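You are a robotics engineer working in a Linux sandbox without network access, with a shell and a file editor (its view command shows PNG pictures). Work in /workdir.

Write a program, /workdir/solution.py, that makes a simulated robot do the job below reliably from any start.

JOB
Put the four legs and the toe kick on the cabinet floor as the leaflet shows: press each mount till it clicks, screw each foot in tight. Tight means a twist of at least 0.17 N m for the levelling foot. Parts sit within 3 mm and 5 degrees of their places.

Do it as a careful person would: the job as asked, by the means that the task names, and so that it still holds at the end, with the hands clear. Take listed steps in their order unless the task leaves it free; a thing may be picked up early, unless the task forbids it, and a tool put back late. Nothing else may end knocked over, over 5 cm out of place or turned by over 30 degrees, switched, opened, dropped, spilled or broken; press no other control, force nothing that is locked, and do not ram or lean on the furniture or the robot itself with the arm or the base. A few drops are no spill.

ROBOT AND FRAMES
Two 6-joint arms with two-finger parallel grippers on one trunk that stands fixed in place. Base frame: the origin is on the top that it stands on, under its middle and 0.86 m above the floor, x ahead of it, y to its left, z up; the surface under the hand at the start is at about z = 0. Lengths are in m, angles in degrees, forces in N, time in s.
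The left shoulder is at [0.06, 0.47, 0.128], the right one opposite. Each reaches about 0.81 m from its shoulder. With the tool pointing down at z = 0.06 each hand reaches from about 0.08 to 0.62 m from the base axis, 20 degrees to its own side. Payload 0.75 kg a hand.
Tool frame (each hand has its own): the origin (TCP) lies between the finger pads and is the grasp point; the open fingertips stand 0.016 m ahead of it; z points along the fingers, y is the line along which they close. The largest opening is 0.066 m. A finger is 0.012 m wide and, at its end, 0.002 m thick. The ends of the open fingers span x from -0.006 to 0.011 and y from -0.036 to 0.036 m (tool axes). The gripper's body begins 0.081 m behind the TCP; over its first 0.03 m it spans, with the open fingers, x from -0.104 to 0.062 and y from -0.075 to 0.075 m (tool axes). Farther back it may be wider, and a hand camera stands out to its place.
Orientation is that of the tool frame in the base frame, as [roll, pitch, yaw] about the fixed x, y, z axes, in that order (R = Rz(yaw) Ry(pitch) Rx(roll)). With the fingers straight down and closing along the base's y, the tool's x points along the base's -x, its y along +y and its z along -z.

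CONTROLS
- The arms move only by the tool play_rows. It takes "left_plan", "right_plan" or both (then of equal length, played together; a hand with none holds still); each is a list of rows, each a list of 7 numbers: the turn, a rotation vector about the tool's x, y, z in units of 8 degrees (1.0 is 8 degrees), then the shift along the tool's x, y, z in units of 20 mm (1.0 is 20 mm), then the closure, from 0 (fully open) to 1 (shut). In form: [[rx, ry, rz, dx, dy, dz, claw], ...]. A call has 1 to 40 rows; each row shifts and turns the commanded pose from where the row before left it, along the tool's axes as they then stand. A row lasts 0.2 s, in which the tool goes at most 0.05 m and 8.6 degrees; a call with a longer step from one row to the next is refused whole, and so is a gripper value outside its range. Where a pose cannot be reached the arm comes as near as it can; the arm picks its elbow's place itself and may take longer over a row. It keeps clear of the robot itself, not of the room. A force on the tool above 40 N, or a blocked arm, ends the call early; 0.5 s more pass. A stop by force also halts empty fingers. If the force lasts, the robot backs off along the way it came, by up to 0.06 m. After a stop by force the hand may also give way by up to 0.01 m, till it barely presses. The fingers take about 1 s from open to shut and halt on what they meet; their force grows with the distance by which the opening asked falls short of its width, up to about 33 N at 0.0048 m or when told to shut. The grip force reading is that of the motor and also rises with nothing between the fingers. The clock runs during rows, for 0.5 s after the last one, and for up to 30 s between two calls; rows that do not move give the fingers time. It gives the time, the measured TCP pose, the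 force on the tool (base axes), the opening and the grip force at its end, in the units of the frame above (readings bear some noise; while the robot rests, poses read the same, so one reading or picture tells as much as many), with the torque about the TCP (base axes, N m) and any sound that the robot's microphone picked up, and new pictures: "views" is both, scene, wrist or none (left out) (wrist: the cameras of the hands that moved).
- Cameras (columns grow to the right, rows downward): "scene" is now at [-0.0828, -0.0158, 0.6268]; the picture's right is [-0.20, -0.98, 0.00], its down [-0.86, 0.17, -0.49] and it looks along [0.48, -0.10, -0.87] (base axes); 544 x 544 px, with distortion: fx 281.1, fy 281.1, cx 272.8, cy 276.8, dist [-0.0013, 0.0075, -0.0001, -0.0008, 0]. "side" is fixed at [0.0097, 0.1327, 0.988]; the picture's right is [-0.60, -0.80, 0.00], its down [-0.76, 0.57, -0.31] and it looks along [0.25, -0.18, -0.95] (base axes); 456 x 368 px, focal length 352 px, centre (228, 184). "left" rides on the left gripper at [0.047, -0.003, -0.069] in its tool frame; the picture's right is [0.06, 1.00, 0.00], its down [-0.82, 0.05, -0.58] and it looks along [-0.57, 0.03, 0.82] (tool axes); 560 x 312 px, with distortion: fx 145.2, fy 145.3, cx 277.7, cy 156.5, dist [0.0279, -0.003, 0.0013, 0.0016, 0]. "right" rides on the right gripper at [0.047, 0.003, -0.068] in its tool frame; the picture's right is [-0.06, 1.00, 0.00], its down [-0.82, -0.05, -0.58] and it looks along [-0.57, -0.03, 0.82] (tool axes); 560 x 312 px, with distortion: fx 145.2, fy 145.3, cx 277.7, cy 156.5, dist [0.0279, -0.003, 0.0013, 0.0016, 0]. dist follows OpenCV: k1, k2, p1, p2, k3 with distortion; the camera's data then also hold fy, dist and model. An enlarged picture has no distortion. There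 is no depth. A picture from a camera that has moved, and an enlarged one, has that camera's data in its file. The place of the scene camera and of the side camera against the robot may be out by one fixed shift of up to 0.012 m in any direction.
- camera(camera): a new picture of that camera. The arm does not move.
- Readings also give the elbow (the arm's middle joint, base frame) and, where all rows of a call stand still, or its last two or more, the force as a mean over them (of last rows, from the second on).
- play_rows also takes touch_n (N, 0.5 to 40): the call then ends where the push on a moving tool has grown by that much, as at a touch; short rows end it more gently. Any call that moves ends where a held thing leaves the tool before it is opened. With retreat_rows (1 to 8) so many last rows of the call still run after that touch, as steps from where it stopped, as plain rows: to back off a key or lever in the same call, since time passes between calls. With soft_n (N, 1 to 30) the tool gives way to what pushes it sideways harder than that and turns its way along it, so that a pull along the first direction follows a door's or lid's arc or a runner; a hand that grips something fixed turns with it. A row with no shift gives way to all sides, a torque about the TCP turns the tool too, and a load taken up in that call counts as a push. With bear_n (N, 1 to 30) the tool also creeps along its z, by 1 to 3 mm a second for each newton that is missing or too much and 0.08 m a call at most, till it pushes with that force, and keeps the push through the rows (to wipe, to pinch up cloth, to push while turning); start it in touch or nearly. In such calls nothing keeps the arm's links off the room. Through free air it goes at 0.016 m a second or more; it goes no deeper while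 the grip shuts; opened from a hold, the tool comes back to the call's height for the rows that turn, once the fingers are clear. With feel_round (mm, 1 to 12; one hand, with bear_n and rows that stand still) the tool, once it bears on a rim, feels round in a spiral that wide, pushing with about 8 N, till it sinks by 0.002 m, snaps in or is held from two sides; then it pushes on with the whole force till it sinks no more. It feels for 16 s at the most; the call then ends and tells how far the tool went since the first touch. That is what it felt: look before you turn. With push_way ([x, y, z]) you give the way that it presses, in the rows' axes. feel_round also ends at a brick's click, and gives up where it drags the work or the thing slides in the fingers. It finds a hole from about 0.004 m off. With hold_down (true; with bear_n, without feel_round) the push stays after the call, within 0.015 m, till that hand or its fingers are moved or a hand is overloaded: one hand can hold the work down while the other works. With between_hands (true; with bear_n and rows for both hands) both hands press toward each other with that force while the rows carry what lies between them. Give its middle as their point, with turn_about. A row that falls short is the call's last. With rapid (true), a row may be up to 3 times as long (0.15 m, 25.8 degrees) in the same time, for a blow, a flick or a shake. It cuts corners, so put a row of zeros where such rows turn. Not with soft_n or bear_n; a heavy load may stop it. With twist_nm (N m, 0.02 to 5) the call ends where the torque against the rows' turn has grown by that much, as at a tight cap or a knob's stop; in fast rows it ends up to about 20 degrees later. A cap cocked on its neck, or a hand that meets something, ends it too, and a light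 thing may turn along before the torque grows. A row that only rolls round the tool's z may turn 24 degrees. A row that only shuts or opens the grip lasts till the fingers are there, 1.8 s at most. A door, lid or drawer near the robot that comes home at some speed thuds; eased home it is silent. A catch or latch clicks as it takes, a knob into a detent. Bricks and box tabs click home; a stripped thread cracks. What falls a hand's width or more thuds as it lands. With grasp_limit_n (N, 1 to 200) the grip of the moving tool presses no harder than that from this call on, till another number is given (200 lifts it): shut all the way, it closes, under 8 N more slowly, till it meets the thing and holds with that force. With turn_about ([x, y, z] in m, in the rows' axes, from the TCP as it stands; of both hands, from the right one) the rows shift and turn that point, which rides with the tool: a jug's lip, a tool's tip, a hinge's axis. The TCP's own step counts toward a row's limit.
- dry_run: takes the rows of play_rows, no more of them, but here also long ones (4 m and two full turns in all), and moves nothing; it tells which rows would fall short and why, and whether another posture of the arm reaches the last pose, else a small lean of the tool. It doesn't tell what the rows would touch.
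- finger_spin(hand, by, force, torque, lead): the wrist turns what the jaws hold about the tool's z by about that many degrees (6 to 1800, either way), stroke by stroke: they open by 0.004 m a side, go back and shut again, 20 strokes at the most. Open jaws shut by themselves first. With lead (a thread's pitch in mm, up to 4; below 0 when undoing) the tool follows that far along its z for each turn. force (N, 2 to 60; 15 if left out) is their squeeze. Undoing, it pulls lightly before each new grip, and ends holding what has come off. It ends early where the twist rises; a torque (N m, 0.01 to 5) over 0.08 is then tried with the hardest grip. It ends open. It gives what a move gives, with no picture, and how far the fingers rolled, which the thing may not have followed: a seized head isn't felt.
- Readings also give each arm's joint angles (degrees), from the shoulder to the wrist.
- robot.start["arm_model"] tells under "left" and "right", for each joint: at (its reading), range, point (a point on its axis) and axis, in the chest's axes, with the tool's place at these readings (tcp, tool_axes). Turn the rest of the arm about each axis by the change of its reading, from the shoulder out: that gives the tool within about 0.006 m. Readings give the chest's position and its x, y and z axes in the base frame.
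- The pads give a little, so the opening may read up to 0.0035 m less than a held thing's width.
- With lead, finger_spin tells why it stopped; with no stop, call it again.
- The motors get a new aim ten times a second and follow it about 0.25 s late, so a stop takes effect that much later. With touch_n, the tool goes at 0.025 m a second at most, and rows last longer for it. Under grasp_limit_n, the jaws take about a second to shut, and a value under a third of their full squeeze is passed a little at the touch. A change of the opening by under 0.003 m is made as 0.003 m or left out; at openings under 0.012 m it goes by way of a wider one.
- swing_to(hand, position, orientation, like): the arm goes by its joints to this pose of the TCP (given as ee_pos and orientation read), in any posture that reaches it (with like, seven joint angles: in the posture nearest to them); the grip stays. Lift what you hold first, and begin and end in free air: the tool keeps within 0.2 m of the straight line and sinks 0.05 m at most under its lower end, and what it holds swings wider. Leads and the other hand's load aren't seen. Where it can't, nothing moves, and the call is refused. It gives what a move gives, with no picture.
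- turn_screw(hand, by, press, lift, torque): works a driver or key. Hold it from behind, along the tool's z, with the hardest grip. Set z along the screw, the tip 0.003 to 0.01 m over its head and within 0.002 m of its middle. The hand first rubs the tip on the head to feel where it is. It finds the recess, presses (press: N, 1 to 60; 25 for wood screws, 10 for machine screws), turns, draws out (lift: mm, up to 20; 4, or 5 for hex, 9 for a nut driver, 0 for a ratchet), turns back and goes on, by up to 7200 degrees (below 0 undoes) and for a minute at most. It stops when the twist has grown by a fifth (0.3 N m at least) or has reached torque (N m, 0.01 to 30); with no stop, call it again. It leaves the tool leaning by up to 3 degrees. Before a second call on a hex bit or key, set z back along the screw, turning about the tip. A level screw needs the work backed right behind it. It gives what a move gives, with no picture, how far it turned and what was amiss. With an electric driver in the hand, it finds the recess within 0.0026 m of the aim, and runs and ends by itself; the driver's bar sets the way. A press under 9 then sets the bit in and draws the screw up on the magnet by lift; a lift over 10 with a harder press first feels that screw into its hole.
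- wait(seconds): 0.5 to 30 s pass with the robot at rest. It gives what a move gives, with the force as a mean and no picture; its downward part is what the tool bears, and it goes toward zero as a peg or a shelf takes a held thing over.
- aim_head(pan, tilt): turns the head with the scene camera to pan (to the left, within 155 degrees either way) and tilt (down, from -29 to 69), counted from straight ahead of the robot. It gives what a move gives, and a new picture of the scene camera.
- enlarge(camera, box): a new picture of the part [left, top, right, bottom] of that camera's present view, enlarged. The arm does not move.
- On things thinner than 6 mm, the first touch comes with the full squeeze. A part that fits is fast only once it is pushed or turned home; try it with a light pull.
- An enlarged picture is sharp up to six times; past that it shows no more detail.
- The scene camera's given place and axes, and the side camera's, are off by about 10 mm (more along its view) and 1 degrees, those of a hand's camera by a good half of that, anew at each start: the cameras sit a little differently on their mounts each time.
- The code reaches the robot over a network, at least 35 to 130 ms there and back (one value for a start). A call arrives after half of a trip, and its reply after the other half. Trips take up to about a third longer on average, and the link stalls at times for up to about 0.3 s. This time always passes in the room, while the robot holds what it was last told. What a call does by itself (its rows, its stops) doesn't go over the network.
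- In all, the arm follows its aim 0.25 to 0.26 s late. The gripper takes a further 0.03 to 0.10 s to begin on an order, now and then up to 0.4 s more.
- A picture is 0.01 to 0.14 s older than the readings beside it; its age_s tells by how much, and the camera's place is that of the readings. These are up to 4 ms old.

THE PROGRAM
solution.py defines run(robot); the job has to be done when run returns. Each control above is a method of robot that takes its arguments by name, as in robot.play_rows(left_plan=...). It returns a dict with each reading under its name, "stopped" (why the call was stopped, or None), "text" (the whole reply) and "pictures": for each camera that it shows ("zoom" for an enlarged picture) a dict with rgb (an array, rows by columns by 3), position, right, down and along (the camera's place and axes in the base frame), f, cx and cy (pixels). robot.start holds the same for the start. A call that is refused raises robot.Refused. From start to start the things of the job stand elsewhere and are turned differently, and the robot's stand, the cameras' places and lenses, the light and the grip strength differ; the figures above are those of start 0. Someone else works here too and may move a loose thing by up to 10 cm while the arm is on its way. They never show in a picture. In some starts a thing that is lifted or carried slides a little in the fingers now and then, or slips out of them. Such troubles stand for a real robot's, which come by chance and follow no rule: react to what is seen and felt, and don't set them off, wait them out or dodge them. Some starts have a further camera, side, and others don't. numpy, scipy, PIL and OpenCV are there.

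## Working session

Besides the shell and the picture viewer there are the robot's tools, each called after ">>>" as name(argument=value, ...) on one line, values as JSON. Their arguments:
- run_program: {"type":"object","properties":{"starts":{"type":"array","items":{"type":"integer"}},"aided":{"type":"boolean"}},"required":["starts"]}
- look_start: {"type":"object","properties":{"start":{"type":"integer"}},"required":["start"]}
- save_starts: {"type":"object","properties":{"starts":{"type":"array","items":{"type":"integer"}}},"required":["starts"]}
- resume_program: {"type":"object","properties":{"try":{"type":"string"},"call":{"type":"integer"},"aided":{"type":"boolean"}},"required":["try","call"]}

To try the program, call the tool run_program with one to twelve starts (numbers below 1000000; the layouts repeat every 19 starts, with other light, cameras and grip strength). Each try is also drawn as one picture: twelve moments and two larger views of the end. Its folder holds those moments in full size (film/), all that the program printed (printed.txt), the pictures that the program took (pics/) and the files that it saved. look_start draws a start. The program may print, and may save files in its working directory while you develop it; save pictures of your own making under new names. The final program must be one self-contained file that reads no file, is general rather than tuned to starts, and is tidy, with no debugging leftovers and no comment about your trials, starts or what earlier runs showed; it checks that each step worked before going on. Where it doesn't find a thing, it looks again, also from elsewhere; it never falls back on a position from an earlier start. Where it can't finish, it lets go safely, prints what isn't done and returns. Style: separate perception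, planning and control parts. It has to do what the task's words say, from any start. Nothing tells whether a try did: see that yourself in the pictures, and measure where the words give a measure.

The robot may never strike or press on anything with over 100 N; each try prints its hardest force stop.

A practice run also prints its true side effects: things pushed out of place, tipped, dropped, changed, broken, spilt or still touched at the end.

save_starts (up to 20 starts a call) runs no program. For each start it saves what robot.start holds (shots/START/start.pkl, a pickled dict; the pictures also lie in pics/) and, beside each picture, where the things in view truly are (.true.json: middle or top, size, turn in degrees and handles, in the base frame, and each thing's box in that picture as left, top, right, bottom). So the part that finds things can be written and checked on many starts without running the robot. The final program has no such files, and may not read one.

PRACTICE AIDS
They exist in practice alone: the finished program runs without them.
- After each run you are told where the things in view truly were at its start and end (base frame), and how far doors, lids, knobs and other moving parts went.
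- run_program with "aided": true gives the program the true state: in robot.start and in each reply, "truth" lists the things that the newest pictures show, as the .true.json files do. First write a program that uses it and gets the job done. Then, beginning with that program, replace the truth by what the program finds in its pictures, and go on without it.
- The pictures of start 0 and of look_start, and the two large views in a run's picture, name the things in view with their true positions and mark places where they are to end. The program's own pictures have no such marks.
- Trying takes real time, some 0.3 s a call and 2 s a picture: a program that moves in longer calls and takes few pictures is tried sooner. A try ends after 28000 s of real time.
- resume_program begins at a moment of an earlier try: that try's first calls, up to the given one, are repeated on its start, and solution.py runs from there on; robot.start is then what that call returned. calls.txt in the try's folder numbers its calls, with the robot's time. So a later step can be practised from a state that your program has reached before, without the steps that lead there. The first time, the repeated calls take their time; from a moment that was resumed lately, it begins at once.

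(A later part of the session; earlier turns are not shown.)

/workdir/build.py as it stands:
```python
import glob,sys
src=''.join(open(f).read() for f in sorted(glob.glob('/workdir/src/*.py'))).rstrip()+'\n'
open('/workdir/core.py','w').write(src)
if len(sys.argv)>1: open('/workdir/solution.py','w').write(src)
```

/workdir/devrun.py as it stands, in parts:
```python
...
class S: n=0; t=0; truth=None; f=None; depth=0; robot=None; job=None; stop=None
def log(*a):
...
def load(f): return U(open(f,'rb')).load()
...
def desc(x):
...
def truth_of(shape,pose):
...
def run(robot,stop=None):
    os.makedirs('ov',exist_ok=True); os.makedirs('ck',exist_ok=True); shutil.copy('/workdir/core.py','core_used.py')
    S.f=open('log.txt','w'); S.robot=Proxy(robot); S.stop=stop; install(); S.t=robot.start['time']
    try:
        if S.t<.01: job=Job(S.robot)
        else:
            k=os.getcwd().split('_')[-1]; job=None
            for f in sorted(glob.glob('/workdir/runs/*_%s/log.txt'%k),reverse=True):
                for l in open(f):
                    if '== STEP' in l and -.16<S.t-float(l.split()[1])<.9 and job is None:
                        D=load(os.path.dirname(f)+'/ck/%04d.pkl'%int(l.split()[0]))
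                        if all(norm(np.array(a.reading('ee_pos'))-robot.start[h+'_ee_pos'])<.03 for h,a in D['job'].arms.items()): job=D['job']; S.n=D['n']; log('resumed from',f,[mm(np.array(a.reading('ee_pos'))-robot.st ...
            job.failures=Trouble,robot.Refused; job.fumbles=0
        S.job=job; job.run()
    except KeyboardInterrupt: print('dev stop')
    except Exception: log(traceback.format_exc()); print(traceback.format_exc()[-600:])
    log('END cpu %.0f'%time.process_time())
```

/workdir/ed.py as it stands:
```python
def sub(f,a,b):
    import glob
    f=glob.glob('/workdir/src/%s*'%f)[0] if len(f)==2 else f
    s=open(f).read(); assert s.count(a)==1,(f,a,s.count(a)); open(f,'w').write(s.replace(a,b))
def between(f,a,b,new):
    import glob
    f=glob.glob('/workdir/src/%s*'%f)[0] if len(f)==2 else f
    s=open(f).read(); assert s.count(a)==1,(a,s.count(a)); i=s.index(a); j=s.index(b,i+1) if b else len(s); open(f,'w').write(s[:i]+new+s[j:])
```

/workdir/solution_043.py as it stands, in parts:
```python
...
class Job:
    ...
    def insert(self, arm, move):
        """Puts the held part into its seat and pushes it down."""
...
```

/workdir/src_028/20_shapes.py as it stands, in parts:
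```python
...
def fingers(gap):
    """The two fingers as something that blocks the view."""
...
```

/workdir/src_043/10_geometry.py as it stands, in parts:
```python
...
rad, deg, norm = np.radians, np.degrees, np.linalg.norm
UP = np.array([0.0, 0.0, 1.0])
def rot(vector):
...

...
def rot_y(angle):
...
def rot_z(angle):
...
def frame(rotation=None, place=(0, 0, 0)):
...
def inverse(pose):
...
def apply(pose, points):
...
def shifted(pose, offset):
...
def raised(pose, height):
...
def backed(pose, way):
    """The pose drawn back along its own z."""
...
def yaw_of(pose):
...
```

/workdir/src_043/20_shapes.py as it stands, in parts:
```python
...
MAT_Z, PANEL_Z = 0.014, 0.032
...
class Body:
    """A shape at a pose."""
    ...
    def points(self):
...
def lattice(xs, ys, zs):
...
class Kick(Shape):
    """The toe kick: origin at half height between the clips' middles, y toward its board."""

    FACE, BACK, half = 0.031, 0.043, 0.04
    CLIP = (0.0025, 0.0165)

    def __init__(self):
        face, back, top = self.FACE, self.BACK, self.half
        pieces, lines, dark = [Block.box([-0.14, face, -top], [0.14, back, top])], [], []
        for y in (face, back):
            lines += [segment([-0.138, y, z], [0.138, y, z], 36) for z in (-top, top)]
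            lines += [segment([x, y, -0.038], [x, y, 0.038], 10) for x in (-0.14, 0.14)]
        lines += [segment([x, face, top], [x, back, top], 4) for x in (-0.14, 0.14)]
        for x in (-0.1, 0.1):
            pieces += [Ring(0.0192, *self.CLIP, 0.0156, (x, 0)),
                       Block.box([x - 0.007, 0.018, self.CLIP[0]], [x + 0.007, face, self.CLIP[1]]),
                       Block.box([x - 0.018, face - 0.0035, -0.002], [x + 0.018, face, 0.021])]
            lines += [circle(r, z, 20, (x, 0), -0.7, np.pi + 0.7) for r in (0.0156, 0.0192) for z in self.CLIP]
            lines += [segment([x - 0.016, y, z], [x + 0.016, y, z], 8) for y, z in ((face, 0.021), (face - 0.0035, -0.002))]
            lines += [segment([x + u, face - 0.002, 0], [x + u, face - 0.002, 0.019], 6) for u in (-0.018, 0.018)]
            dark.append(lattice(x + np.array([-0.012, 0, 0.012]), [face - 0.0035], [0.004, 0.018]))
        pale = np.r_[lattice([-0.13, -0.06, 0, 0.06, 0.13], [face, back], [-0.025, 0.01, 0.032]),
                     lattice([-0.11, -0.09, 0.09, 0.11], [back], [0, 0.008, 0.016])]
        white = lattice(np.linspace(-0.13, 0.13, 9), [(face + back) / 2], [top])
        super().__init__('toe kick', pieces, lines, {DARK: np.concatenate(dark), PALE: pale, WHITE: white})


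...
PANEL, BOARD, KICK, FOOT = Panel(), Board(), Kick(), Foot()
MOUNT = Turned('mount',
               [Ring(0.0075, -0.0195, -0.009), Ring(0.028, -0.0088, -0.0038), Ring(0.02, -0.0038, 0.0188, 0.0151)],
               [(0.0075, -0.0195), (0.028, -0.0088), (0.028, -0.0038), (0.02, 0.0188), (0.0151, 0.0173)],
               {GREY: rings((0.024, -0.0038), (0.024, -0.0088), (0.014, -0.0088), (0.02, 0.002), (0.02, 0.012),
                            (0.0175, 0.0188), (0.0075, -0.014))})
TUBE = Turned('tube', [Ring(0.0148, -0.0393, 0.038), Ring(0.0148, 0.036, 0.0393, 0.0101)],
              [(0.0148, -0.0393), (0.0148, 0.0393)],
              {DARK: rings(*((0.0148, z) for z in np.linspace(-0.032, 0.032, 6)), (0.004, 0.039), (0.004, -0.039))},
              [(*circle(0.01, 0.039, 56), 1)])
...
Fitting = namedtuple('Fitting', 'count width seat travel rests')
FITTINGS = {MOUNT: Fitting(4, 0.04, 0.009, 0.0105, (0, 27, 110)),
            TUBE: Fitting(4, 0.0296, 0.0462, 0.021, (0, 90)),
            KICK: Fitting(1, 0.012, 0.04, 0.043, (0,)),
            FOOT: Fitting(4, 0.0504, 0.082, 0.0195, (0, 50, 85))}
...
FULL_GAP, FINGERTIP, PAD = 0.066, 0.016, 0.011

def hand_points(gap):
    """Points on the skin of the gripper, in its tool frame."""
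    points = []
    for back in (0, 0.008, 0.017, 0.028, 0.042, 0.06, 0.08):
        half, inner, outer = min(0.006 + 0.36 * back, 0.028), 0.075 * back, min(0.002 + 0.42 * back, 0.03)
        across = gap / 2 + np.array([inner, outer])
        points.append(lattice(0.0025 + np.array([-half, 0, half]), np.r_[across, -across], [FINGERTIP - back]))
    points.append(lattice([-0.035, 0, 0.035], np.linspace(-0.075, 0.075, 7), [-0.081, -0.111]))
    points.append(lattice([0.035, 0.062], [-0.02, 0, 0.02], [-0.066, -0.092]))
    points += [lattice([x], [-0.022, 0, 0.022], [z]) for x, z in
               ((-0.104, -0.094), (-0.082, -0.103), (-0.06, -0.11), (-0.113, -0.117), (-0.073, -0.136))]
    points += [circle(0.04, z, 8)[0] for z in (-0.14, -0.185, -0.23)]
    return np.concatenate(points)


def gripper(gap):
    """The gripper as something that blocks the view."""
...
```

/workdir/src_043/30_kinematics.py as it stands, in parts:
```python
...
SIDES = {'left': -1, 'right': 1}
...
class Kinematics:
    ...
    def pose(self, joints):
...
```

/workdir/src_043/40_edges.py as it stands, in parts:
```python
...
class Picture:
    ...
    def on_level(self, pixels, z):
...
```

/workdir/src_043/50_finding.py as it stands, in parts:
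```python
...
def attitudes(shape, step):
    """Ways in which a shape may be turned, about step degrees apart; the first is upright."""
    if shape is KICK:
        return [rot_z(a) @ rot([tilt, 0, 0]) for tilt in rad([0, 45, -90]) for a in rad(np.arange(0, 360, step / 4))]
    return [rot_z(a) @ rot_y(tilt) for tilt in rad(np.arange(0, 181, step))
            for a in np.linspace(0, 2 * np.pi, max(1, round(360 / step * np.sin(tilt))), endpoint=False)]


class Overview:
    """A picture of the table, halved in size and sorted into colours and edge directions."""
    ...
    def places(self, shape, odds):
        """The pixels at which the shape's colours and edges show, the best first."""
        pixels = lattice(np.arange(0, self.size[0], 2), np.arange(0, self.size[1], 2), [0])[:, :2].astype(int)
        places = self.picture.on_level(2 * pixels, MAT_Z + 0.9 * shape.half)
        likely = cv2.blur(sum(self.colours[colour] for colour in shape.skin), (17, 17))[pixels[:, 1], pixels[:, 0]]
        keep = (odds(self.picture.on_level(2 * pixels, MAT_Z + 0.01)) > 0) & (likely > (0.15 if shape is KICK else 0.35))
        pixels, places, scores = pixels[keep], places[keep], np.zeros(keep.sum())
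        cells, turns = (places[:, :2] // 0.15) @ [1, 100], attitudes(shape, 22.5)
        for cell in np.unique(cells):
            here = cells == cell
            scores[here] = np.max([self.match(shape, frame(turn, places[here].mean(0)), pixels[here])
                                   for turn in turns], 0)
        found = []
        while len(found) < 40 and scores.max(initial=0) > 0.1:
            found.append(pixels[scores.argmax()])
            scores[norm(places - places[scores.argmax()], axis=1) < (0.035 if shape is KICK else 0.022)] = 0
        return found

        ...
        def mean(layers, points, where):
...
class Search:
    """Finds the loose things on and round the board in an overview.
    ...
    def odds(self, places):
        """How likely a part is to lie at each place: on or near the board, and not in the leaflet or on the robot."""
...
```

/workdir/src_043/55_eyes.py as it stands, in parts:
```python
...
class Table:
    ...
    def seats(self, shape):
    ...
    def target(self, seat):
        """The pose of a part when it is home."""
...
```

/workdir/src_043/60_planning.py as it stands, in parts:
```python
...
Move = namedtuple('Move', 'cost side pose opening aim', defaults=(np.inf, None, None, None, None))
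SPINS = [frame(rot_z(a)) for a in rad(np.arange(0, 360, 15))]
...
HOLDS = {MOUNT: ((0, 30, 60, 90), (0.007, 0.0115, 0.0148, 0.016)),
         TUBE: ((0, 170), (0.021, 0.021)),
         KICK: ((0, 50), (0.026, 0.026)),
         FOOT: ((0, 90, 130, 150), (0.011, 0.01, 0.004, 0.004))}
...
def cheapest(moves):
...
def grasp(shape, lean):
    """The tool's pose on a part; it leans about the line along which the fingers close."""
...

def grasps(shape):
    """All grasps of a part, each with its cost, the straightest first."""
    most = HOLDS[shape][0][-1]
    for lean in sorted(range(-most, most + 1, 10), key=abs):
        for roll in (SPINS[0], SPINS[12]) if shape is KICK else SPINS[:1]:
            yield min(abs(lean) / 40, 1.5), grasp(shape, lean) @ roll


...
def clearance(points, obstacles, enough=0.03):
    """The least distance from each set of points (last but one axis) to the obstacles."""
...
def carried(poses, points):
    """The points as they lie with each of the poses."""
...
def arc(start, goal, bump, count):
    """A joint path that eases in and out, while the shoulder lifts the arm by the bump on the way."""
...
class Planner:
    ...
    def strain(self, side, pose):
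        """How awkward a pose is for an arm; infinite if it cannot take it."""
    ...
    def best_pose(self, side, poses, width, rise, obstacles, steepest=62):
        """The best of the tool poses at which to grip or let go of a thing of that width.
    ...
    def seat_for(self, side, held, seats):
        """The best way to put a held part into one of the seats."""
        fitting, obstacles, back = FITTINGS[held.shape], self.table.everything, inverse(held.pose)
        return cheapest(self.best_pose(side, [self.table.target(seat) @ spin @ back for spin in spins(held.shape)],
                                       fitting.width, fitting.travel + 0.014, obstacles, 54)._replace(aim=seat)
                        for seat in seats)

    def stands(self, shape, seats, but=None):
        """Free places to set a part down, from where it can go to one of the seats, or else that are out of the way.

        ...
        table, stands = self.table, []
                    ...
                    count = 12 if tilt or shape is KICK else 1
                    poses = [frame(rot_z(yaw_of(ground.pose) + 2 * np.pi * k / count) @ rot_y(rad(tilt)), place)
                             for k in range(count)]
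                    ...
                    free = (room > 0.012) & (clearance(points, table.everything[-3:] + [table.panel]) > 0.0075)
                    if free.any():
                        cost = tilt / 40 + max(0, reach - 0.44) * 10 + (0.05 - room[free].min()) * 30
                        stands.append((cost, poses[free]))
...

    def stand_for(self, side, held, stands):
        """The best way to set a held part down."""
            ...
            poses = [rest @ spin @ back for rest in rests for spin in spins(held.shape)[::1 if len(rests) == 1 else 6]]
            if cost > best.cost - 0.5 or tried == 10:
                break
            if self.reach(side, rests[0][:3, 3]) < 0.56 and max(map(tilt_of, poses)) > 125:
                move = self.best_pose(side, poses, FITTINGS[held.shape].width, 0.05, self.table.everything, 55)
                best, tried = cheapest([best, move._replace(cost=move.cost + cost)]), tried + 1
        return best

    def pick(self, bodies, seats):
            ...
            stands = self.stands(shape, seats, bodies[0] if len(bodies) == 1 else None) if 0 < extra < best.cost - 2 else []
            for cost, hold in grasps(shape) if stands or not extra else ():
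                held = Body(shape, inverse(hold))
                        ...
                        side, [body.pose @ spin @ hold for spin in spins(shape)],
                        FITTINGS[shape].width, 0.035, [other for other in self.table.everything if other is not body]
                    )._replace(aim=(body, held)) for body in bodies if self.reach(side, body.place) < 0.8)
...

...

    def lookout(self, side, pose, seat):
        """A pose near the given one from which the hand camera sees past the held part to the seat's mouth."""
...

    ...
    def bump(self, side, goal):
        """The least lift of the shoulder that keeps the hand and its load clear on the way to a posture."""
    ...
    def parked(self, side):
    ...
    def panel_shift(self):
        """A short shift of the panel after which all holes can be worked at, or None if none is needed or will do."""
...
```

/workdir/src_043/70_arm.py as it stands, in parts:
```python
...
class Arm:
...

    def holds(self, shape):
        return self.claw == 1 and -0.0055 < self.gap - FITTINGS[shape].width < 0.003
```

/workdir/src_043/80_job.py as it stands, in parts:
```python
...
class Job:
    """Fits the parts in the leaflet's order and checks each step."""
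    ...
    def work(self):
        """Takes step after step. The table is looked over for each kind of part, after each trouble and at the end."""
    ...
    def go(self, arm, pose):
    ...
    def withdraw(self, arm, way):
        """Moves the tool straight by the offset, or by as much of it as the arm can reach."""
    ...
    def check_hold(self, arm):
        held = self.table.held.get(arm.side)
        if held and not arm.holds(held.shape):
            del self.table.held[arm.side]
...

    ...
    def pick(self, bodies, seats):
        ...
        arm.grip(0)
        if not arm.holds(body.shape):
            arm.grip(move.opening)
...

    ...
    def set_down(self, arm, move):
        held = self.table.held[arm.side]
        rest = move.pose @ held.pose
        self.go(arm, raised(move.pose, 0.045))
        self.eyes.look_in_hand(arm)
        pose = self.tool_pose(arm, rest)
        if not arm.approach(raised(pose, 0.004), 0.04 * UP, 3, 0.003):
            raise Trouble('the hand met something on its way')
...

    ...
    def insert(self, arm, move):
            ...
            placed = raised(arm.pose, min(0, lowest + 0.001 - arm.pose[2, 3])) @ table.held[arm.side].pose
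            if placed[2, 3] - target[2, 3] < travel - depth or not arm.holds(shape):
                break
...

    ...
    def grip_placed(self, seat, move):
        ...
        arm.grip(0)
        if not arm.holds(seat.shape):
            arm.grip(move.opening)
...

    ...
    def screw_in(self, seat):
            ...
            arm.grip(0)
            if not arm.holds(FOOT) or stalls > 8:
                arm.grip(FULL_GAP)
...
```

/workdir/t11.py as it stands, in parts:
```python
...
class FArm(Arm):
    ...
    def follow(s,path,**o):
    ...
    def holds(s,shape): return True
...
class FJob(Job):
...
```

```bash
cd /workdir && export OMP_NUM_THREADS=1; cat > e16.py <<'E'
from ed import *
sub('20',"""    CLIP = (0.0025, 0.0165)
""","""    CLIP, CLIP_WIDTH = (0.0025, 0.0165), 0.0384
""")
sub('20',"KICK: Fitting(1, 0.012, 0.04, 0.043, (0,)),","KICK: Fitting(1, 0.012, 0.04, 0.043, (0, -90)),")
sub('20',"""def hand_points(gap):""",'''def on_its_back(body):
    return body.shape is KICK and body.pose[2, 1] < -0.7


def by_a_clip(held):
    """Whether a part, given in the tool's frame, is the toe kick held across one of its clips."""
    return held.shape is KICK and abs(held.pose[1, 0]) > 0.7


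def span(held):
    """The width of a held part between the fingers."""
    return KICK.CLIP_WIDTH if by_a_clip(held) else FITTINGS[held.shape].width


def hand_points(gap):''')
sub('60','''def grasps(shape):
    """All grasps of a part, each with its cost, the straightest first."""
    most = HOLDS[shape][0][-1]
    for lean in sorted(range(-most, most + 1, 10), key=abs):
        for roll in (SPINS[0], SPINS[12]) if shape is KICK else SPINS[:1]:
            yield min(abs(lean) / 40, 1.5), grasp(shape, lean) @ roll
''','''def clip_grasps(leans):
    """The tool's poses across the toe kick's clips, leaning from its top toward their open side."""
    return [backed(frame(rot_z(-np.pi / 2) @ rot_y(np.pi + lean) @ rot_z(roll), [x, 0, np.mean(KICK.CLIP)]), PAD)
            for lean, x, roll in lattice(rad(leans), [-0.1, 0.1], [0, np.pi])]


def grasps(body):
    """All grasps of such a part, each with its cost, the straightest first."""
    shape, most = body.shape, HOLDS[body.shape][0][-1]
    for lean in sorted(range(-most, most + 1, 10), key=abs):
        for roll in (SPINS[0], SPINS[12]) if shape is KICK else SPINS[:1]:
            yield min(abs(lean) / 40, 1.5), grasp(shape, lean) @ roll
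    for hold in clip_grasps(range(40, 131, 10)) if on_its_back(body) else ():
        yield 1.5, hold
''')
sub('60','''        fitting, obstacles, back = FITTINGS[held.shape], self.table.everything, inverse(held.pose)
''','''        fitting, obstacles, back = FITTINGS[held.shape], self.table.everything, inverse(held.pose)
        if by_a_clip(held):
            return Move()
''')
sub('60',"""frame(rot_z(yaw_of(ground.pose) + 2 * np.pi * k / count) @ rot_y(rad(tilt)), place)""","""frame(rot_z(yaw_of(ground.pose) + 2 * np.pi * k / count) @ rot([rad(tilt), 0, 0]), place)""")
sub('60','''                    if free.any():
                        cost = tilt / 40 + max''','''                    if tilt < 0:
                        free[free] = [self.can_stand_up(pose, but) for pose in poses[free]]
                    if free.any():
                        cost = (8 if tilt < 0 else tilt / 40) + max''')
sub('60','''    def stand_for(self, side, held, stands):''','''    def can_stand_up(self, pose, kick):
        """Whether the toe kick, laid on its back at the pose, offers a grasp by which it can be stood up."""
        poses = [pose @ hold for hold in clip_grasps([50])]
        others = [other for other in self.table.everything if other is not kick]
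        return cheapest(self.best_pose(side, poses, KICK.CLIP_WIDTH, 0.035, others) for side in SIDES).cost < 4

    def stand_for(self, side, held, stands):''')
sub('60',"move = self.best_pose(side, poses, FITTINGS[held.shape].width, 0.05,","move = self.best_pose(side, poses, span(held), 0.05,")
sub('60',"for cost, hold in grasps(shape) if","for cost, hold in grasps(bodies[0]) if")
sub('60',"""                        FITTINGS[shape].width, 0.035, [other""","""                        span(held), 0.035, [other""")
sub('70','''    def holds(self, shape):
        return self.claw == 1 and -0.0055 < self.gap - FITTINGS[shape].width < 0.003''','''    def holds(self, width):
        return self.claw == 1 and -0.0055 < self.gap - width < 0.003''')
sub('80',"if held and not arm.holds(held.shape):","if held and not arm.holds(span(held)):")
sub('80',"if not arm.holds(body.shape):","if not arm.holds(span(held)):")
sub('80',"or not arm.holds(shape):","or not arm.holds(FITTINGS[shape].width):")
sub('80',"if not arm.holds(seat.shape):","if not arm.holds(FITTINGS[seat.shape].width):")
sub('80',"if not arm.holds(FOOT) or","if not arm.holds(FITTINGS[FOOT].width) or")
E
python e16.py && python build.py && cat > t38.py <<'E'
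# offline: kick on its back in several states
from t11 import *
from devrun import desc
import io,contextlib
class KJob(FJob):
    def __init__(s,k,case):
        with contextlib.redirect_stdout(io.StringIO()): FJob.__init__(s,k)
        t=s.table; sh=s.planner.panel_shift()
        if sh is not None: t.panel.pose=shifted(t.panel.pose,sh)
        t.loose=[b for b in t.loose if b.shape in(KICK,FOOT)]
        for shp in (MOUNT,TUBE):
            for seat in t.seats(shp): t.placed[seat]=inverse(t.panel.pose)@t.target(seat); t.home.add(seat)
        K=[b for b in t.loose if b.shape is KICK][0]
        if case=='A': K.pose=t.board.pose@frame(rot_z(rad(-91))@rot([rad(-75),0,0]),[.174,.004,.0596])
        if case=='B': K.pose=t.board.pose@frame(rot_z(rad(-80))@rot([rad(-90),0,0]),[.135,.02,.05])
        if case=='C': K.pose=t.board.pose@frame(rot_z(rad(-88))@rot([rad(47),0,0]),[.113,0,.012])
        for a in s.arms.values(): a.follow([s.planner.parked(a.side)])
        s.worst=0
    def next_step(s,shape):
        if shape is FOOT: raise KeyboardInterrupt
        if len(s.log)>14: raise KeyboardInterrupt
        FJob.next_step(s,shape)
    def sweep(s,arm,joints):
        if joints is not None and arm.side in s.table.held:
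            b=s.planner.bump(arm.side,joints); h=s.table.held[arm.side]
            pts=np.r_[hand_points(arm.gap),h.points[::2]]
            poses=[arm.model.pose(j) for j in arc(arm.joints,joints,b,40)]
            o=[a for a in s.arms.values() if a is not arm][0]
            r=clearance(carried(poses,pts),s.table.everything+[Body(gripper(.066),o.pose)]).min()
            if r<.008: s.log.append('!%.0fmm'%(r*1000))
        Job.sweep(s,arm,joints)
if __name__=='__main__':
  for k in [int(x) for x in sys.argv[2:]]:
    t0=time.process_time(); j=KJob(k,sys.argv[1]); b=io.StringIO()
    with contextlib.redirect_stdout(b):
        try: j.work()
        except KeyboardInterrupt: pass
    print(k,' '.join(j.log),'| cpu %.0f'%(time.process_time()-t0),b.getvalue().splitlines()[:2],flush=True)
E
(python t38.py A 10 0 2 3 5 > a1.txt 2>&1 & python t38.py A 7 9 16 17 18 > a2.txt 2>&1; wait; cat a1.txt a2.txt)
```

```text
10 toe k:l14.7/15°(5.8s) DOWN89° toe k:r11.0/40°(7.9s) DOWN0° toe k:r1.3/10°(0.1s) >0/10° | cpu 53 []
0 toe k:r14.4/5°(5.4s) DOWN89° toe k:l12.2/40°(8.0s) DOWN0° toe k:r1.0/0°(0.1s) >0/0° | cpu 51 []
2 toe k:r15.3/25°(4.1s) DOWN89° toe k:l12.2/40°(5.7s) DOWN0° !-13mm toe k:r4.8/0°(4.1s) DOWN0° toe k:r2.7/10°(0.3s) >0/10° | cpu 54 []
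3 toe k:l14.5/15°(5.1s) DOWN89° toe k:l13.8/0°(5.3s) DOWN89° toe k:l13.8/0°(5.5s) DOWN89° toe k:l13.8/0°(5.7s) DOWN89° toe k:l13.8/0°(5.7s) DOWN89° toe k:l13.8/0°(5.0s) DOWN89° toe k:l13.8/0°(6.0s) DOWN89° toe k:l13.8/0°(5.9s) | cpu 162 []
5 toe k:l14.9/15°(6.3s) DOWN89° toe k:r10.8/40°(7.6s) DOWN0° !-2mm toe k:r1.3/0°(0.1s) >0/0° | cpu 54 []
7 toe k:l15.7/25°(3.5s) DOWN89° toe k:r11.9/40°(4.3s) DOWN0° toe k:l2.1/20°(0.1s) >0/20° | cpu 32 []
9 toe k:l14.6/15°(4.7s) DOWN89° toe k:l13.8/0°(7.6s) DOWN89° toe k:l13.8/0°(7.5s) DOWN89° toe k:l13.8/0°(7.7s) DOWN89° toe k:l13.8/0°(7.7s) DOWN89° toe k:l13.8/0°(7.2s) DOWN89° toe k:l13.8/0°(6.4s) DOWN89° toe k:l13.8/0°(5.9s) | cpu 192 []
16 toe k:l15.0/15°(3.8s) DOWN89° toe k:r11.4/40°(5.3s) DOWN0° toe k:l1.3/10°(0.2s) >0/10° | cpu 36 []
17 toe k:r14.4/15°(3.1s) DOWN89° toe k:r9.3/40°(5.0s) DOWN0° toe k:r1.3/10°(0.0s) >0/10° | cpu 35 []
18 toe k:l14.8/15°(4.2s) DOWN89° toe k:l9.3/40°(4.6s) DOWN0° toe k:l1.5/10°(0.1s) >0/10° | cpu 34 []
```

```bash
cd /workdir && export OMP_NUM_THREADS=1; cat > t39.py <<'E'
from t38 import *
for k in [int(x) for x in sys.argv[1:]]:
    j=KJob(k,'A'); j.next_step(KICK); j.next_step(KICK); t=j.table; P=j.planner
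    K=[b for b in t.loose if b.shape is KICK][0]; l=inverse(t.panel.pose)@K.pose
    print(k,'panel',desc(t.panel.pose),'kick in panel',np.round(l[:3,3]*1000),'x axis',np.round(K.pose[:3,0],2),'top',np.round(K.pose[:3,2],2))
    st=P.stands(KICK,t.seats(KICK),K); print(len(st),[(round(c,1),len(r),np.round(apply(inverse(t.panel.pose),r[0][:3,3])[:2]*1000).tolist()) for c,r in st[:14]])
    others=[o for o in t.everything if o is not K]
    for L in (30,40,50):
      for i,hold in enumerate(clip_grasps([L])):
        for side in SIDES:
            m=P.best_pose(side,[K.pose@hold],.0384,.035,others)
            if m.cost<np.inf:
                held=Body(KICK,inverse(hold)); th=P.stand_for(side,held,st)
                al=[P.stand_for(side,held,[s]).cost for s in st if s[0]<8]
                print('  L',L,i,side,'pick %.1f'%m.cost,'then %.1f'%th.cost,'best of all %.1f at %d'%(min(al),np.argmin(al)),np.isfinite(al).sum(),len(al))
E
python t39.py 3 9 2
```

```text
3 panel [291.  60.  32.]/179°/-90 kick in panel [ -0. -80.  43.] x axis [-1.  0. -0.] top [-0. -1.  0.]
122 [(np.float64(0.0), 1, [-20.0, -60.0]), (np.float64(0.1), 1, [-20.0, -20.0]), (np.float64(0.2), 1, [-20.0, 0.0]), (np.float64(0.2), 1, [20.0, -60.0]), (np.float64(0.3), 1, [-20.0, 20.0]), (np.float64(0.4), 1, [20.0, -20.0]), (np.float64(0.5), 1, [20.0, 0.0]), (np.float64(0.6), 1, [20.0, 20.0]), (np.float64(0.6), 1, [-202.0, -88.0]), (np.float64(0.6), 1, [-80.0, 60.0]), (np.float64(0.6), 1, [-60.0, -20.0]), (np.float64(0.7), 1, [-258.0, -32.0]), (np.float64(0.7), 2, [0.0, -60.0]), (np.float64(0.7), 1, [20.0, 40.0])]
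  L 50 1 right pick 2.8 then 6.8 best of all 4.2 at 83 7 95
9 panel [314. 110.  32.]/179°/178 kick in panel [  0. -20.  43.] x axis [-0. -1. -0.] top [ 1. -0.  0.]
128 [(np.float64(0.0), 1, [20.0, -60.0]), (np.float64(0.0), 1, [20.0, -20.0]), (np.float64(0.0), 1, [-20.0, -20.0]), (np.float64(0.0), 1, [-20.0, -60.0]), (np.float64(0.0), 1, [20.0, 0.0]), (np.float64(0.1), 1, [20.0, 20.0]), (np.float64(0.2), 1, [-20.0, 0.0]), (np.float64(0.3), 1, [20.0, 40.0]), (np.float64(0.3), 1, [-20.0, 20.0]), (np.float64(0.4), 1, [-40.0, -60.0]), (np.float64(0.5), 1, [40.0, -60.0]), (np.float64(0.6), 1, [60.0, -20.0]), (np.float64(0.6), 2, [0.0, -20.0]), (np.float64(0.6), 2, [0.0, -60.0])]
  L 50 0 left pick 3.3 then 9.4 best of all 2.7 at 45 36 101
  L 50 1 left pick 2.3 then 9.4 best of all 3.2 at 45 36 101
2 panel [341. -40.  32.]/179°/-90 kick in panel [  0. -80.  43.] x axis [ 1. -0.  0.] top [-0.  1.  0.]
85 [(np.float64(0.3), 1, [20.0, -60.0]), (np.float64(0.5), 1, [20.0, -20.0]), (np.float64(0.6), 1, [40.0, -60.0]), (np.float64(0.6), 1, [20.0, 0.0]), (np.float64(0.6), 1, [203.0, -87.0]), (np.float64(0.6), 1, [-20.0, -60.0]), (np.float64(0.6), 1, [258.0, -32.0]), (np.float64(0.7), 1, [20.0, 20.0]), (np.float64(0.7), 1, [60.0, -20.0]), (np.float64(0.8), 1, [80.0, -60.0]), (np.float64(0.8), 1, [-20.0, -20.0]), (np.float64(0.8), 1, [20.0, 40.0]), (np.float64(0.9), 3, [100.0, -60.0]), (np.float64(0.9), 1, [-20.0, 0.0])]
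  L 50 0 left pick 2.3 then 4.8 best of all 4.8 at 60 4 65
  L 50 1 left pick 2.7 then 5.0 best of all 5.0 at 56 3 65
  L 50 3 left pick 2.8 then 6.4 best of all 5.5 at 62 5 65
```

```bash
cd /workdir && export OMP_NUM_THREADS=1; cat > e17.py <<'E'
from ed import *
sub('60',"or tried == 10:","or tried == 10 and not by_a_clip(held):")
sub('60','''    def lookout(self, side, pose, seat):''','''    def overhead(self, side, pose):
        """A pose high over the given one, as far as the arm reaches."""
        poses = [raised(pose, rise) for rise in (0.2, 0.16, 0.12, 0.08, 0.045)]
        return next((high for high in poses if np.isfinite(self.strain(side, high))), poses[-1])

    def lookout(self, side, pose, seat):''')
sub('80','''        rest = move.pose @ held.pose
''','''        rest = move.pose @ held.pose
        if by_a_clip(held):  # Its far end swings wide.
            self.withdraw(arm, 0.15 * UP)
            self.go(arm, self.planner.overhead(arm.side, move.pose))
''')
E
python e17.py && python build.py && (python t38.py A 0 1 2 3 4 5 6 7 8 9 > a1.txt 2>&1 & python t38.py A 10 11 12 14 15 16 17 18 > a2.txt 2>&1; wait; cat a1.txt a2.txt | sed 's/toe k://g; s/([0-9.]*s)//g')
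```

```text
0 r14.4/5° DOWN89° l12.0/40° DOWN0° r1.0/0° >0/0° | cpu 53 []
1 r14.3/15° DOWN89° r9.0/40° DOWN0° r1.0/0° >0/0° | cpu 43 []
2 r15.3/25° DOWN89° l12.2/40° DOWN0° r4.8/0° DOWN0° r2.7/10° >0/10° | cpu 52 []
3 l14.5/15° DOWN89° r12.0/40° DOWN0° l1.1/0° >0/0° | cpu 43 []
4 l15.2/15° DOWN89° r10.3/40° DOWN0° r1.8/20° >0/10° | cpu 60 []
5 l14.9/15° DOWN89° r10.6/40° DOWN0° r1.1/0° >0/0° | cpu 62 []
6 l15.1/15° DOWN89° r10.9/40° DOWN0° r2.1/10° >0/10° | cpu 55 []
7 l15.7/25° DOWN89° r11.9/40° DOWN0° l2.1/20° >0/20° | cpu 30 []
8 l14.5/15° DOWN89° r12.1/40° DOWN0° l1.1/0° >0/0° | cpu 50 []
9 l14.6/15° DOWN89° l10.5/40° DOWN0° l2.7/0° >0/10° | cpu 54 []
10 l14.7/15° DOWN89° r10.8/40° DOWN0° r1.2/10° >0/10° | cpu 56 []
11 l14.5/15° DOWN89° r12.0/40° DOWN0° l1.1/0° >0/0° | cpu 42 []
12 l15.0/15° DOWN89° r10.9/40° DOWN0° r1.8/10° >0/10° | cpu 54 []
14 l15.2/15° DOWN89° r10.4/40° DOWN0° r1.8/20° >0/20° | cpu 55 []
15 r14.7/15° DOWN89° l12.0/40° DOWN0° r1.0/0° >0/0° | cpu 44 []
16 l15.0/15° DOWN89° r11.4/40° DOWN0° l1.3/10° >0/10° | cpu 42 []
17 r14.4/15° DOWN89° r9.2/40° DOWN0° r1.4/10° >0/10° | cpu 47 []
18 l14.8/15° DOWN89° l9.3/40° DOWN0° l1.5/10° >0/10° | cpu 40 []
```

```bash
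cd /workdir && export OMP_NUM_THREADS=1; cat > e18.py <<'E'
from ed import *
sub('50',"""        keep = (odds(self.picture.on_level(2 * pixels, MAT_Z + 0.01)) > 0) & (likely > (0.15 if shape is KICK else 0.35))
""","""        level, least = (0.055, 0.15) if shape is KICK else (0.01, 0.35)
        keep = (odds(self.picture.on_level(2 * pixels, MAT_Z + level)) > 0) & (likely > least)
""")
E
python e18.py && python build.py && cat > t40.py <<'E'
import devrun,glob,sys,time
from devrun import *
for f in sys.argv[1:]:
    D=load(f); T=D['table']; t0=time.process_time(); s=Search(Overview(D['picture']),T); F=s.run(D['expected']); S.truth=D['truth']
    print(f[5:],'cpu %.0f'%(time.process_time()-t0),[b.shape.name[0] for b in F],[(desc(b),'y_z %.2f'%b.pose[2,1],'q %.2f'%getattr(b,'quality',-1),truth_of(KICK,b.pose)) for b in F if b.shape is KICK])
E
python t40.py runs/042_start48/ov/0479_survey.pkl runs/042_start48/ov/0488_survey.pkl runs/039_start94/ov/0489_survey.pkl runs/034_start25/ov/0445_survey.pkl
```

```text
042_start48/ov/0479_survey.pkl cpu 39 ['f', 'f', 'f', 'f', 't'] [('toe kick@[610.  98.  31.]/44°', 'y_z 0.69', 'q 0.42', 'TRUE [560.  62.  61.] tilt 75 yaw -91.0 err [ 39.6  36.9 -20.3]')]
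042_start48/ov/0488_survey.pkl cpu 34 ['f', 'f', 'f', 'f', 't'] [('toe kick@[611.  -2.  31.]/44°', 'y_z 0.69', 'q 0.45', 'TRUE [560.  62.  61.] tilt 75 yaw -91.0 err [ 41.  -62.9 -20.2]')]
039_start94/ov/0489_survey.pkl cpu 30 ['f', 'f', 'f', 'f', 't'] [('toe kick@[472.  91.  23.]/45°', 'y_z 0.71', 'q 0.54', 'TRUE [492.  71.  35.] tilt 48 yaw -87.0 err [-10.3  20.4  -2. ]')]
034_start25/ov/0445_survey.pkl cpu 26 ['f', 'f', 'f', 't', 'f'] [('toe kick@[406.   9.  25.]/42°', 'y_z 0.67', 'q 0.59', 'TRUE [433.   4.  35.] tilt 46 yaw -92.0 err [-16.4   4.6  -0.2]')]
```

```bash
cd /workdir && export OMP_NUM_THREADS=1; python - <<'E'
from ed import *
sub('50',"""        return [rot_z(a) @ rot([tilt, 0, 0]) for tilt in rad([0, 45, -90]) for a in rad(np.arange(0, 360, step / 4))]
""","""        return [rot_z(a) @ rot([tilt, 0, 0])
                for tilt in rad([0, 45, -72, -90]) for a in rad(np.arange(0, 360, step / 4))]
""")
E
python build.py; (python t40.py runs/042_start48/ov/0479_survey.pkl runs/042_start48/ov/0488_survey.pkl > a1.txt & python t40.py runs/039_start94/ov/0489_survey.pkl runs/034_start25/ov/0445_survey.pkl > a2.txt; wait; cat a1.txt a2.txt); cat t8.py | head -30; tail -25 a_new.txt
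```

```text
042_start48/ov/0479_survey.pkl cpu 28 ['f', 'f', 'f', 't', 'f'] [('toe kick@[588.  50.  68.]/74°', 'y_z -0.96', 'q 0.61', 'TRUE [560.  62.  61.] tilt 75 yaw -91.0 err [ 32.2 -11.9  -7.5]')]
042_start48/ov/0488_survey.pkl cpu 19 ['f', 'f', 'f', 'f', 't'] [('toe kick@[588.  50.  68.]/74°', 'y_z -0.96', 'q 0.59', 'TRUE [560.  62.  61.] tilt 75 yaw -91.0 err [ 31.6 -12.1  -7.1]')]
039_start94/ov/0489_survey.pkl cpu 40 ['f', 'f', 'f', 'f', 't'] [('toe kick@[472.  91.  23.]/45°', 'y_z 0.71', 'q 0.54', 'TRUE [492.  71.  35.] tilt 48 yaw -87.0 err [-10.3  20.4  -2. ]')]
034_start25/ov/0445_survey.pkl cpu 29 ['f', 'f', 'f', 't', 'f'] [('toe kick@[406.   9.  25.]/42°', 'y_z 0.67', 'q 0.59', 'TRUE [433.   4.  35.] tilt 46 yaw -92.0 err [-16.4   4.6  -0.2]')]
from dev import *
import time,sys
ks=[int(x) for x in sys.argv[1:]] or range(19); ims=[]
for k,p in mosaics():
    if k not in ks: continue
    T=alltruth(k); t0=time.time(); O=Overview(p)
    G=O.flat_thing(PANEL,PANEL_Z,rad(np.arange(0,360,3)))
    F,sh,n=fit_pose(PANEL,guess(G,.03,2.3),[p],(.02,.012,.006,.003,.0015,.001))
    t=[t for t in T if 'panel' in t['name']][0]; Tp=frame(rot_z(rad(t['yaw'])),np.r_[t['centre'][:2],.032]); e=difference(F,Tp); p.pose=Tp@inverse(F)@p.pose
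    G=O.flat_thing(BOARD,MAT_Z,rad(np.arange(-30,31,2)))
    B,bs,n=fit_pose(BOARD,guess(G,[.02,.02,3e-4],[.06,.06,3]),[p],(.012,.006,.003,.002),[Body(PANEL,Tp)])
    print(k,end=' ')
    tb=Table(); tb.panel=Body(PANEL,Tp); tb.board=Body(BOARD,B)
    found=Search(O,tb).run([]); print('t %.1f'%(time.time()-t0),len(found),'minq %.2f'%min(f.quality for f in found),'panel share %.2f'%sh)
    pickle.dump((Tp,B,[(f.shape.name,f.pose) for f in found]),open('lay/%d.pkl'%k,'wb'))
    for f in found:
        c=f.place if f.shape is not KICK else apply(f.pose,[0,.0145,0])
        t=min([t for t in T if f.shape.name in t['name']],key=lambda t:norm(c-t['centre'])); d=(c-t['centre'])*1000; dt=tilt_of(f.pose)-t['tilt']
        if norm(d)>7 or abs(dt)>13 or f.quality<.45: print('    ',f.shape.name,'q %.2f'%f.quality,t['centre'],t['tilt'],d.round(),'dtilt %.0f'%dt)
    for t in T:
        if t['name'] in ('leg mount','leg tube','levelling foot') and min(norm(f.place-t['centre']) for f in found)>.03: print('    MISSING',t['name'],t['centre'],t['tilt'])
0 t 18.7 13 minq 0.63 panel share 0.97
1 t 18.1 13 minq 0.60 panel share 0.97
2 t 17.3 13 minq 0.62 panel share 0.97
3 t 18.1 13 minq 0.51 panel share 0.97
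4 t 17.4 13 minq 0.55 panel share 0.97
5 t 14.0 13 minq 0.61 panel share 0.96
6 t 17.2 13 minq 0.40 panel share 0.98
     foot q 0.40 [0.506, -0.282, 0.017] 50 [-14.   5.  12.] dtilt 2
7 t 12.3 13 minq 0.62 panel share 0.93
8 t 19.9 13 minq 0.52 panel share 0.97
9 t 19.5 13 minq 0.50 panel share 0.98
     tube q 0.50 [0.584, 0.24, 0.042] 41 [-13.  -3.   9.] dtilt 8
10 t 19.0 13 minq 0.47 panel share 0.96
11 t 16.3 13 minq 0.55 panel share 0.97
12 t 15.8 13 minq 0.57 panel share 0.98
     foot q 0.57 [0.512, -0.252, 0.022] 67 [-7.  1.  7.] dtilt -3
13 t 24.6 13 minq 0.35 panel share 0.97
     foot q 0.35 [0.419, 0.207, 0.032] 0 [ 0. -0. -1.] dtilt 9
14 t 16.8 13 minq 0.56 panel share 0.97
15 t 17.8 13 minq 0.51 panel share 0.98
16 t 18.0 13 minq 0.49 panel share 0.98
     mount q 0.58 [0.22, 0.36, 0.024] 38 [-3. -6.  6.] dtilt -7
17 t 15.4 13 minq 0.56 panel share 0.96
18 t 13.9 13 minq 0.58 panel share 0.97
```

```bash
cd /workdir
grep -n "== STEP" runs/042_start48/log.txt | sed -n '/ 4[5-9][0-9] /p'; grep -n "== STEP" runs/039_start94/log.txt | sed -n '/ 4[5-9][0-9] /p'; grep -n "== STEP" runs/034_start25/log.txt | sed -n '/ 4[2-9][0-9] /p'
cat > solution.py <<'E'
import sys; sys.path.insert(0,'/workdir')
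import devrun, core
def run(robot): devrun.run(robot,lambda j,s: devrun.S.t>1500 or s is core.FOOT)
E
```

```text
685: 452  592.8 == STEP toe kick home 8 placed 8
732: 479  639.5 == STEP toe kick home 8 placed 8
753: 488  671.8 == STEP toe kick home 8 placed 8
774: 497  704.0 == STEP toe kick home 8 placed 8
732: 466  576.2 == STEP toe kick home 8 placed 8
775: 489  603.4 == STEP toe kick home 8 placed 8
796: 498  622.6 == STEP toe kick home 8 placed 8
646: 421  499.9 == STEP toe kick home 8 placed 8
690: 445  534.8 == STEP toe kick home 8 placed 8
```

>>> resume_program(try="042_start48", call=479, aided=true)

```text
start 48: the program ran to its end; ended at 641 s after 0 calls; force stops 0; side effects: none; picture: runs/044_start48/film.png
truly, at the start (base frame, m): cabinet floor panel middle [0.273, 0.06, 0.023], turned 90.0 degrees; leg tube middle [0.453, 0.009, 0.054], turned 107.0 degrees; leg tube middle [0.381, -0.137, 0.054], turned 99.0 degrees; leg tube middle [0.431, 0.09, 0.054], turned 158.0 degrees; leg tube middle [0.219, -0.21, 0.054], turned -136.0 degrees; toe kick middle [0.512, 0.06, 0.054], turned -90.0 degrees; leg mount middle [0.19, 0.241, 0.02], turned 97.0 degrees; levelling foot middle [0.469, 0.257, 0.032], turned -90.0 degrees; leg mount middle [0.173, -0.118, 0.026], turned 118.0 degrees; levelling foot middle [0.469, -0.137, 0.032], turned -90.0 degrees; leg mount middle [0.322, 0.343, 0.036], turned 126.0 degrees; levelling foot middle [0.569, 0.312, 0.023], turned -115.0 degrees; leg mount middle [0.307, -0.198, 0.035], turned -90.0 degrees; levelling foot middle [0.523, -0.198, 0.032], turned -90.0 degrees; plinth legs kit board middle [0.385, 0.06, 0.018], turned -90.0 degrees; plinth legs leaflet middle [0.678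, 0.052, 0.133], turned -91.0 degrees
truly, at the end (base frame, m): cabinet floor panel middle [0.272, 0.06, 0.023], turned 91.0 degrees; leg tube middle [0.226, 0.159, 0.078], turned 82.0 degrees; leg tube middle [0.352, -0.039, 0.078], turned 109.0 degrees; leg tube middle [0.351, 0.161, 0.078], turned 162.0 degrees; leg tube middle [0.227, -0.041, 0.078], turned -119.0 degrees; toe kick middle [0.56, 0.062, 0.061], turned -91.0 degrees; leg mount middle [0.351, 0.161, 0.041], turned 141.0 degrees; levelling foot middle [0.469, 0.257, 0.032], turned -90.0 degrees; leg mount middle [0.353, -0.039, 0.041], turned -155.0 degrees; levelling foot middle [0.469, -0.137, 0.032], turned -90.0 degrees; leg mount middle [0.226, 0.159, 0.041], turned 91.0 degrees; levelling foot middle [0.569, 0.312, 0.022], turned -118.0 degrees; leg mount middle [0.228, -0.041, 0.041], turned -72.0 degrees; levelling foot middle [0.523, -0.198, 0.032], turned -90.0 degrees; bored cabinet door middle [0.375, 0.65, 0.01], turned -90.0 degrees
Traceback (most recent call last):
  File "/workdir/devrun.py", line 127, in run
    job.failures=Trouble,robot.Refused; job.fumbles=0
    ^^^^^^^^^^^^
AttributeError: 'NoneType' object has no attribute 'failures' and no __dict__ for setting new attributes
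```

```bash
cd /workdir && sed -i 's/-.16<S.t-float(l.split()\[1\])<.9/-2<S.t-float(l.split()[1])<4/' devrun.py && grep -c "split()\[1\])<4" devrun.py
```

```text
1
```

>>> resume_program(try="042_start48", call=479, aided=true)

```text
start 48: the program ran to its end; ended at 1096 s after 216 calls; force stops 0; side effects: none; picture: runs/045_start48/film.png
truly, at the start (base frame, m): cabinet floor panel middle [0.273, 0.06, 0.023], turned 90.0 degrees; leg tube middle [0.453, 0.009, 0.054], turned 107.0 degrees; leg tube middle [0.381, -0.137, 0.054], turned 99.0 degrees; leg tube middle [0.431, 0.09, 0.054], turned 158.0 degrees; leg tube middle [0.219, -0.21, 0.054], turned -136.0 degrees; toe kick middle [0.512, 0.06, 0.054], turned -90.0 degrees; leg mount middle [0.19, 0.241, 0.02], turned 97.0 degrees; levelling foot middle [0.469, 0.257, 0.032], turned -90.0 degrees; leg mount middle [0.173, -0.118, 0.026], turned 118.0 degrees; levelling foot middle [0.469, -0.137, 0.032], turned -90.0 degrees; leg mount middle [0.322, 0.343, 0.036], turned 126.0 degrees; levelling foot middle [0.569, 0.312, 0.023], turned -115.0 degrees; leg mount middle [0.307, -0.198, 0.035], turned -90.0 degrees; levelling foot middle [0.523, -0.198, 0.032], turned -90.0 degrees; plinth legs kit board middle [0.385, 0.06, 0.018], turned -90.0 degrees; plinth legs leaflet middle [0.678, 0.052, 0.133], turned -91.0 degrees
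truly, at the end (base frame, m): cabinet floor panel middle [0.272, 0.06, 0.023], turned 91.0 degrees; leg tube middle [0.226, 0.159, 0.078], turned 82.0 degrees; leg tube middle [0.352, -0.039, 0.078], turned 109.0 degrees; leg tube middle [0.351, 0.161, 0.078], turned 162.0 degrees; leg tube middle [0.228, -0.041, 0.078], turned -119.0 degrees; toe kick middle [0.212, 0.06, 0.072], turned 91.0 degrees; leg mount middle [0.351, 0.161, 0.041], turned 141.0 degrees; levelling foot middle [0.469, 0.257, 0.032], turned -90.0 degrees; leg mount middle [0.353, -0.039, 0.041], turned -155.0 degrees; levelling foot middle [0.469, -0.137, 0.032], turned -90.0 degrees; leg mount middle [0.226, 0.159, 0.041], turned 91.0 degrees; levelling foot middle [0.569, 0.312, 0.022], turned -120.0 degrees; leg mount middle [0.228, -0.041, 0.041], turned -72.0 degrees; levelling foot middle [0.523, -0.198, 0.032], turned -90.0 degrees; bored cabinet door middle [0.375, 0.65, 0.01], turned -90.0 degrees
Trouble: the toe kick is not where it seemed to be.
Trouble: the toe kick is not where it seemed to be.
Trouble: the toe kick is not in the fingers.
Trouble: the toe kick is not where it seemed to be.
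Trouble: the toe kick is not where it seemed to be.
dev stop
```

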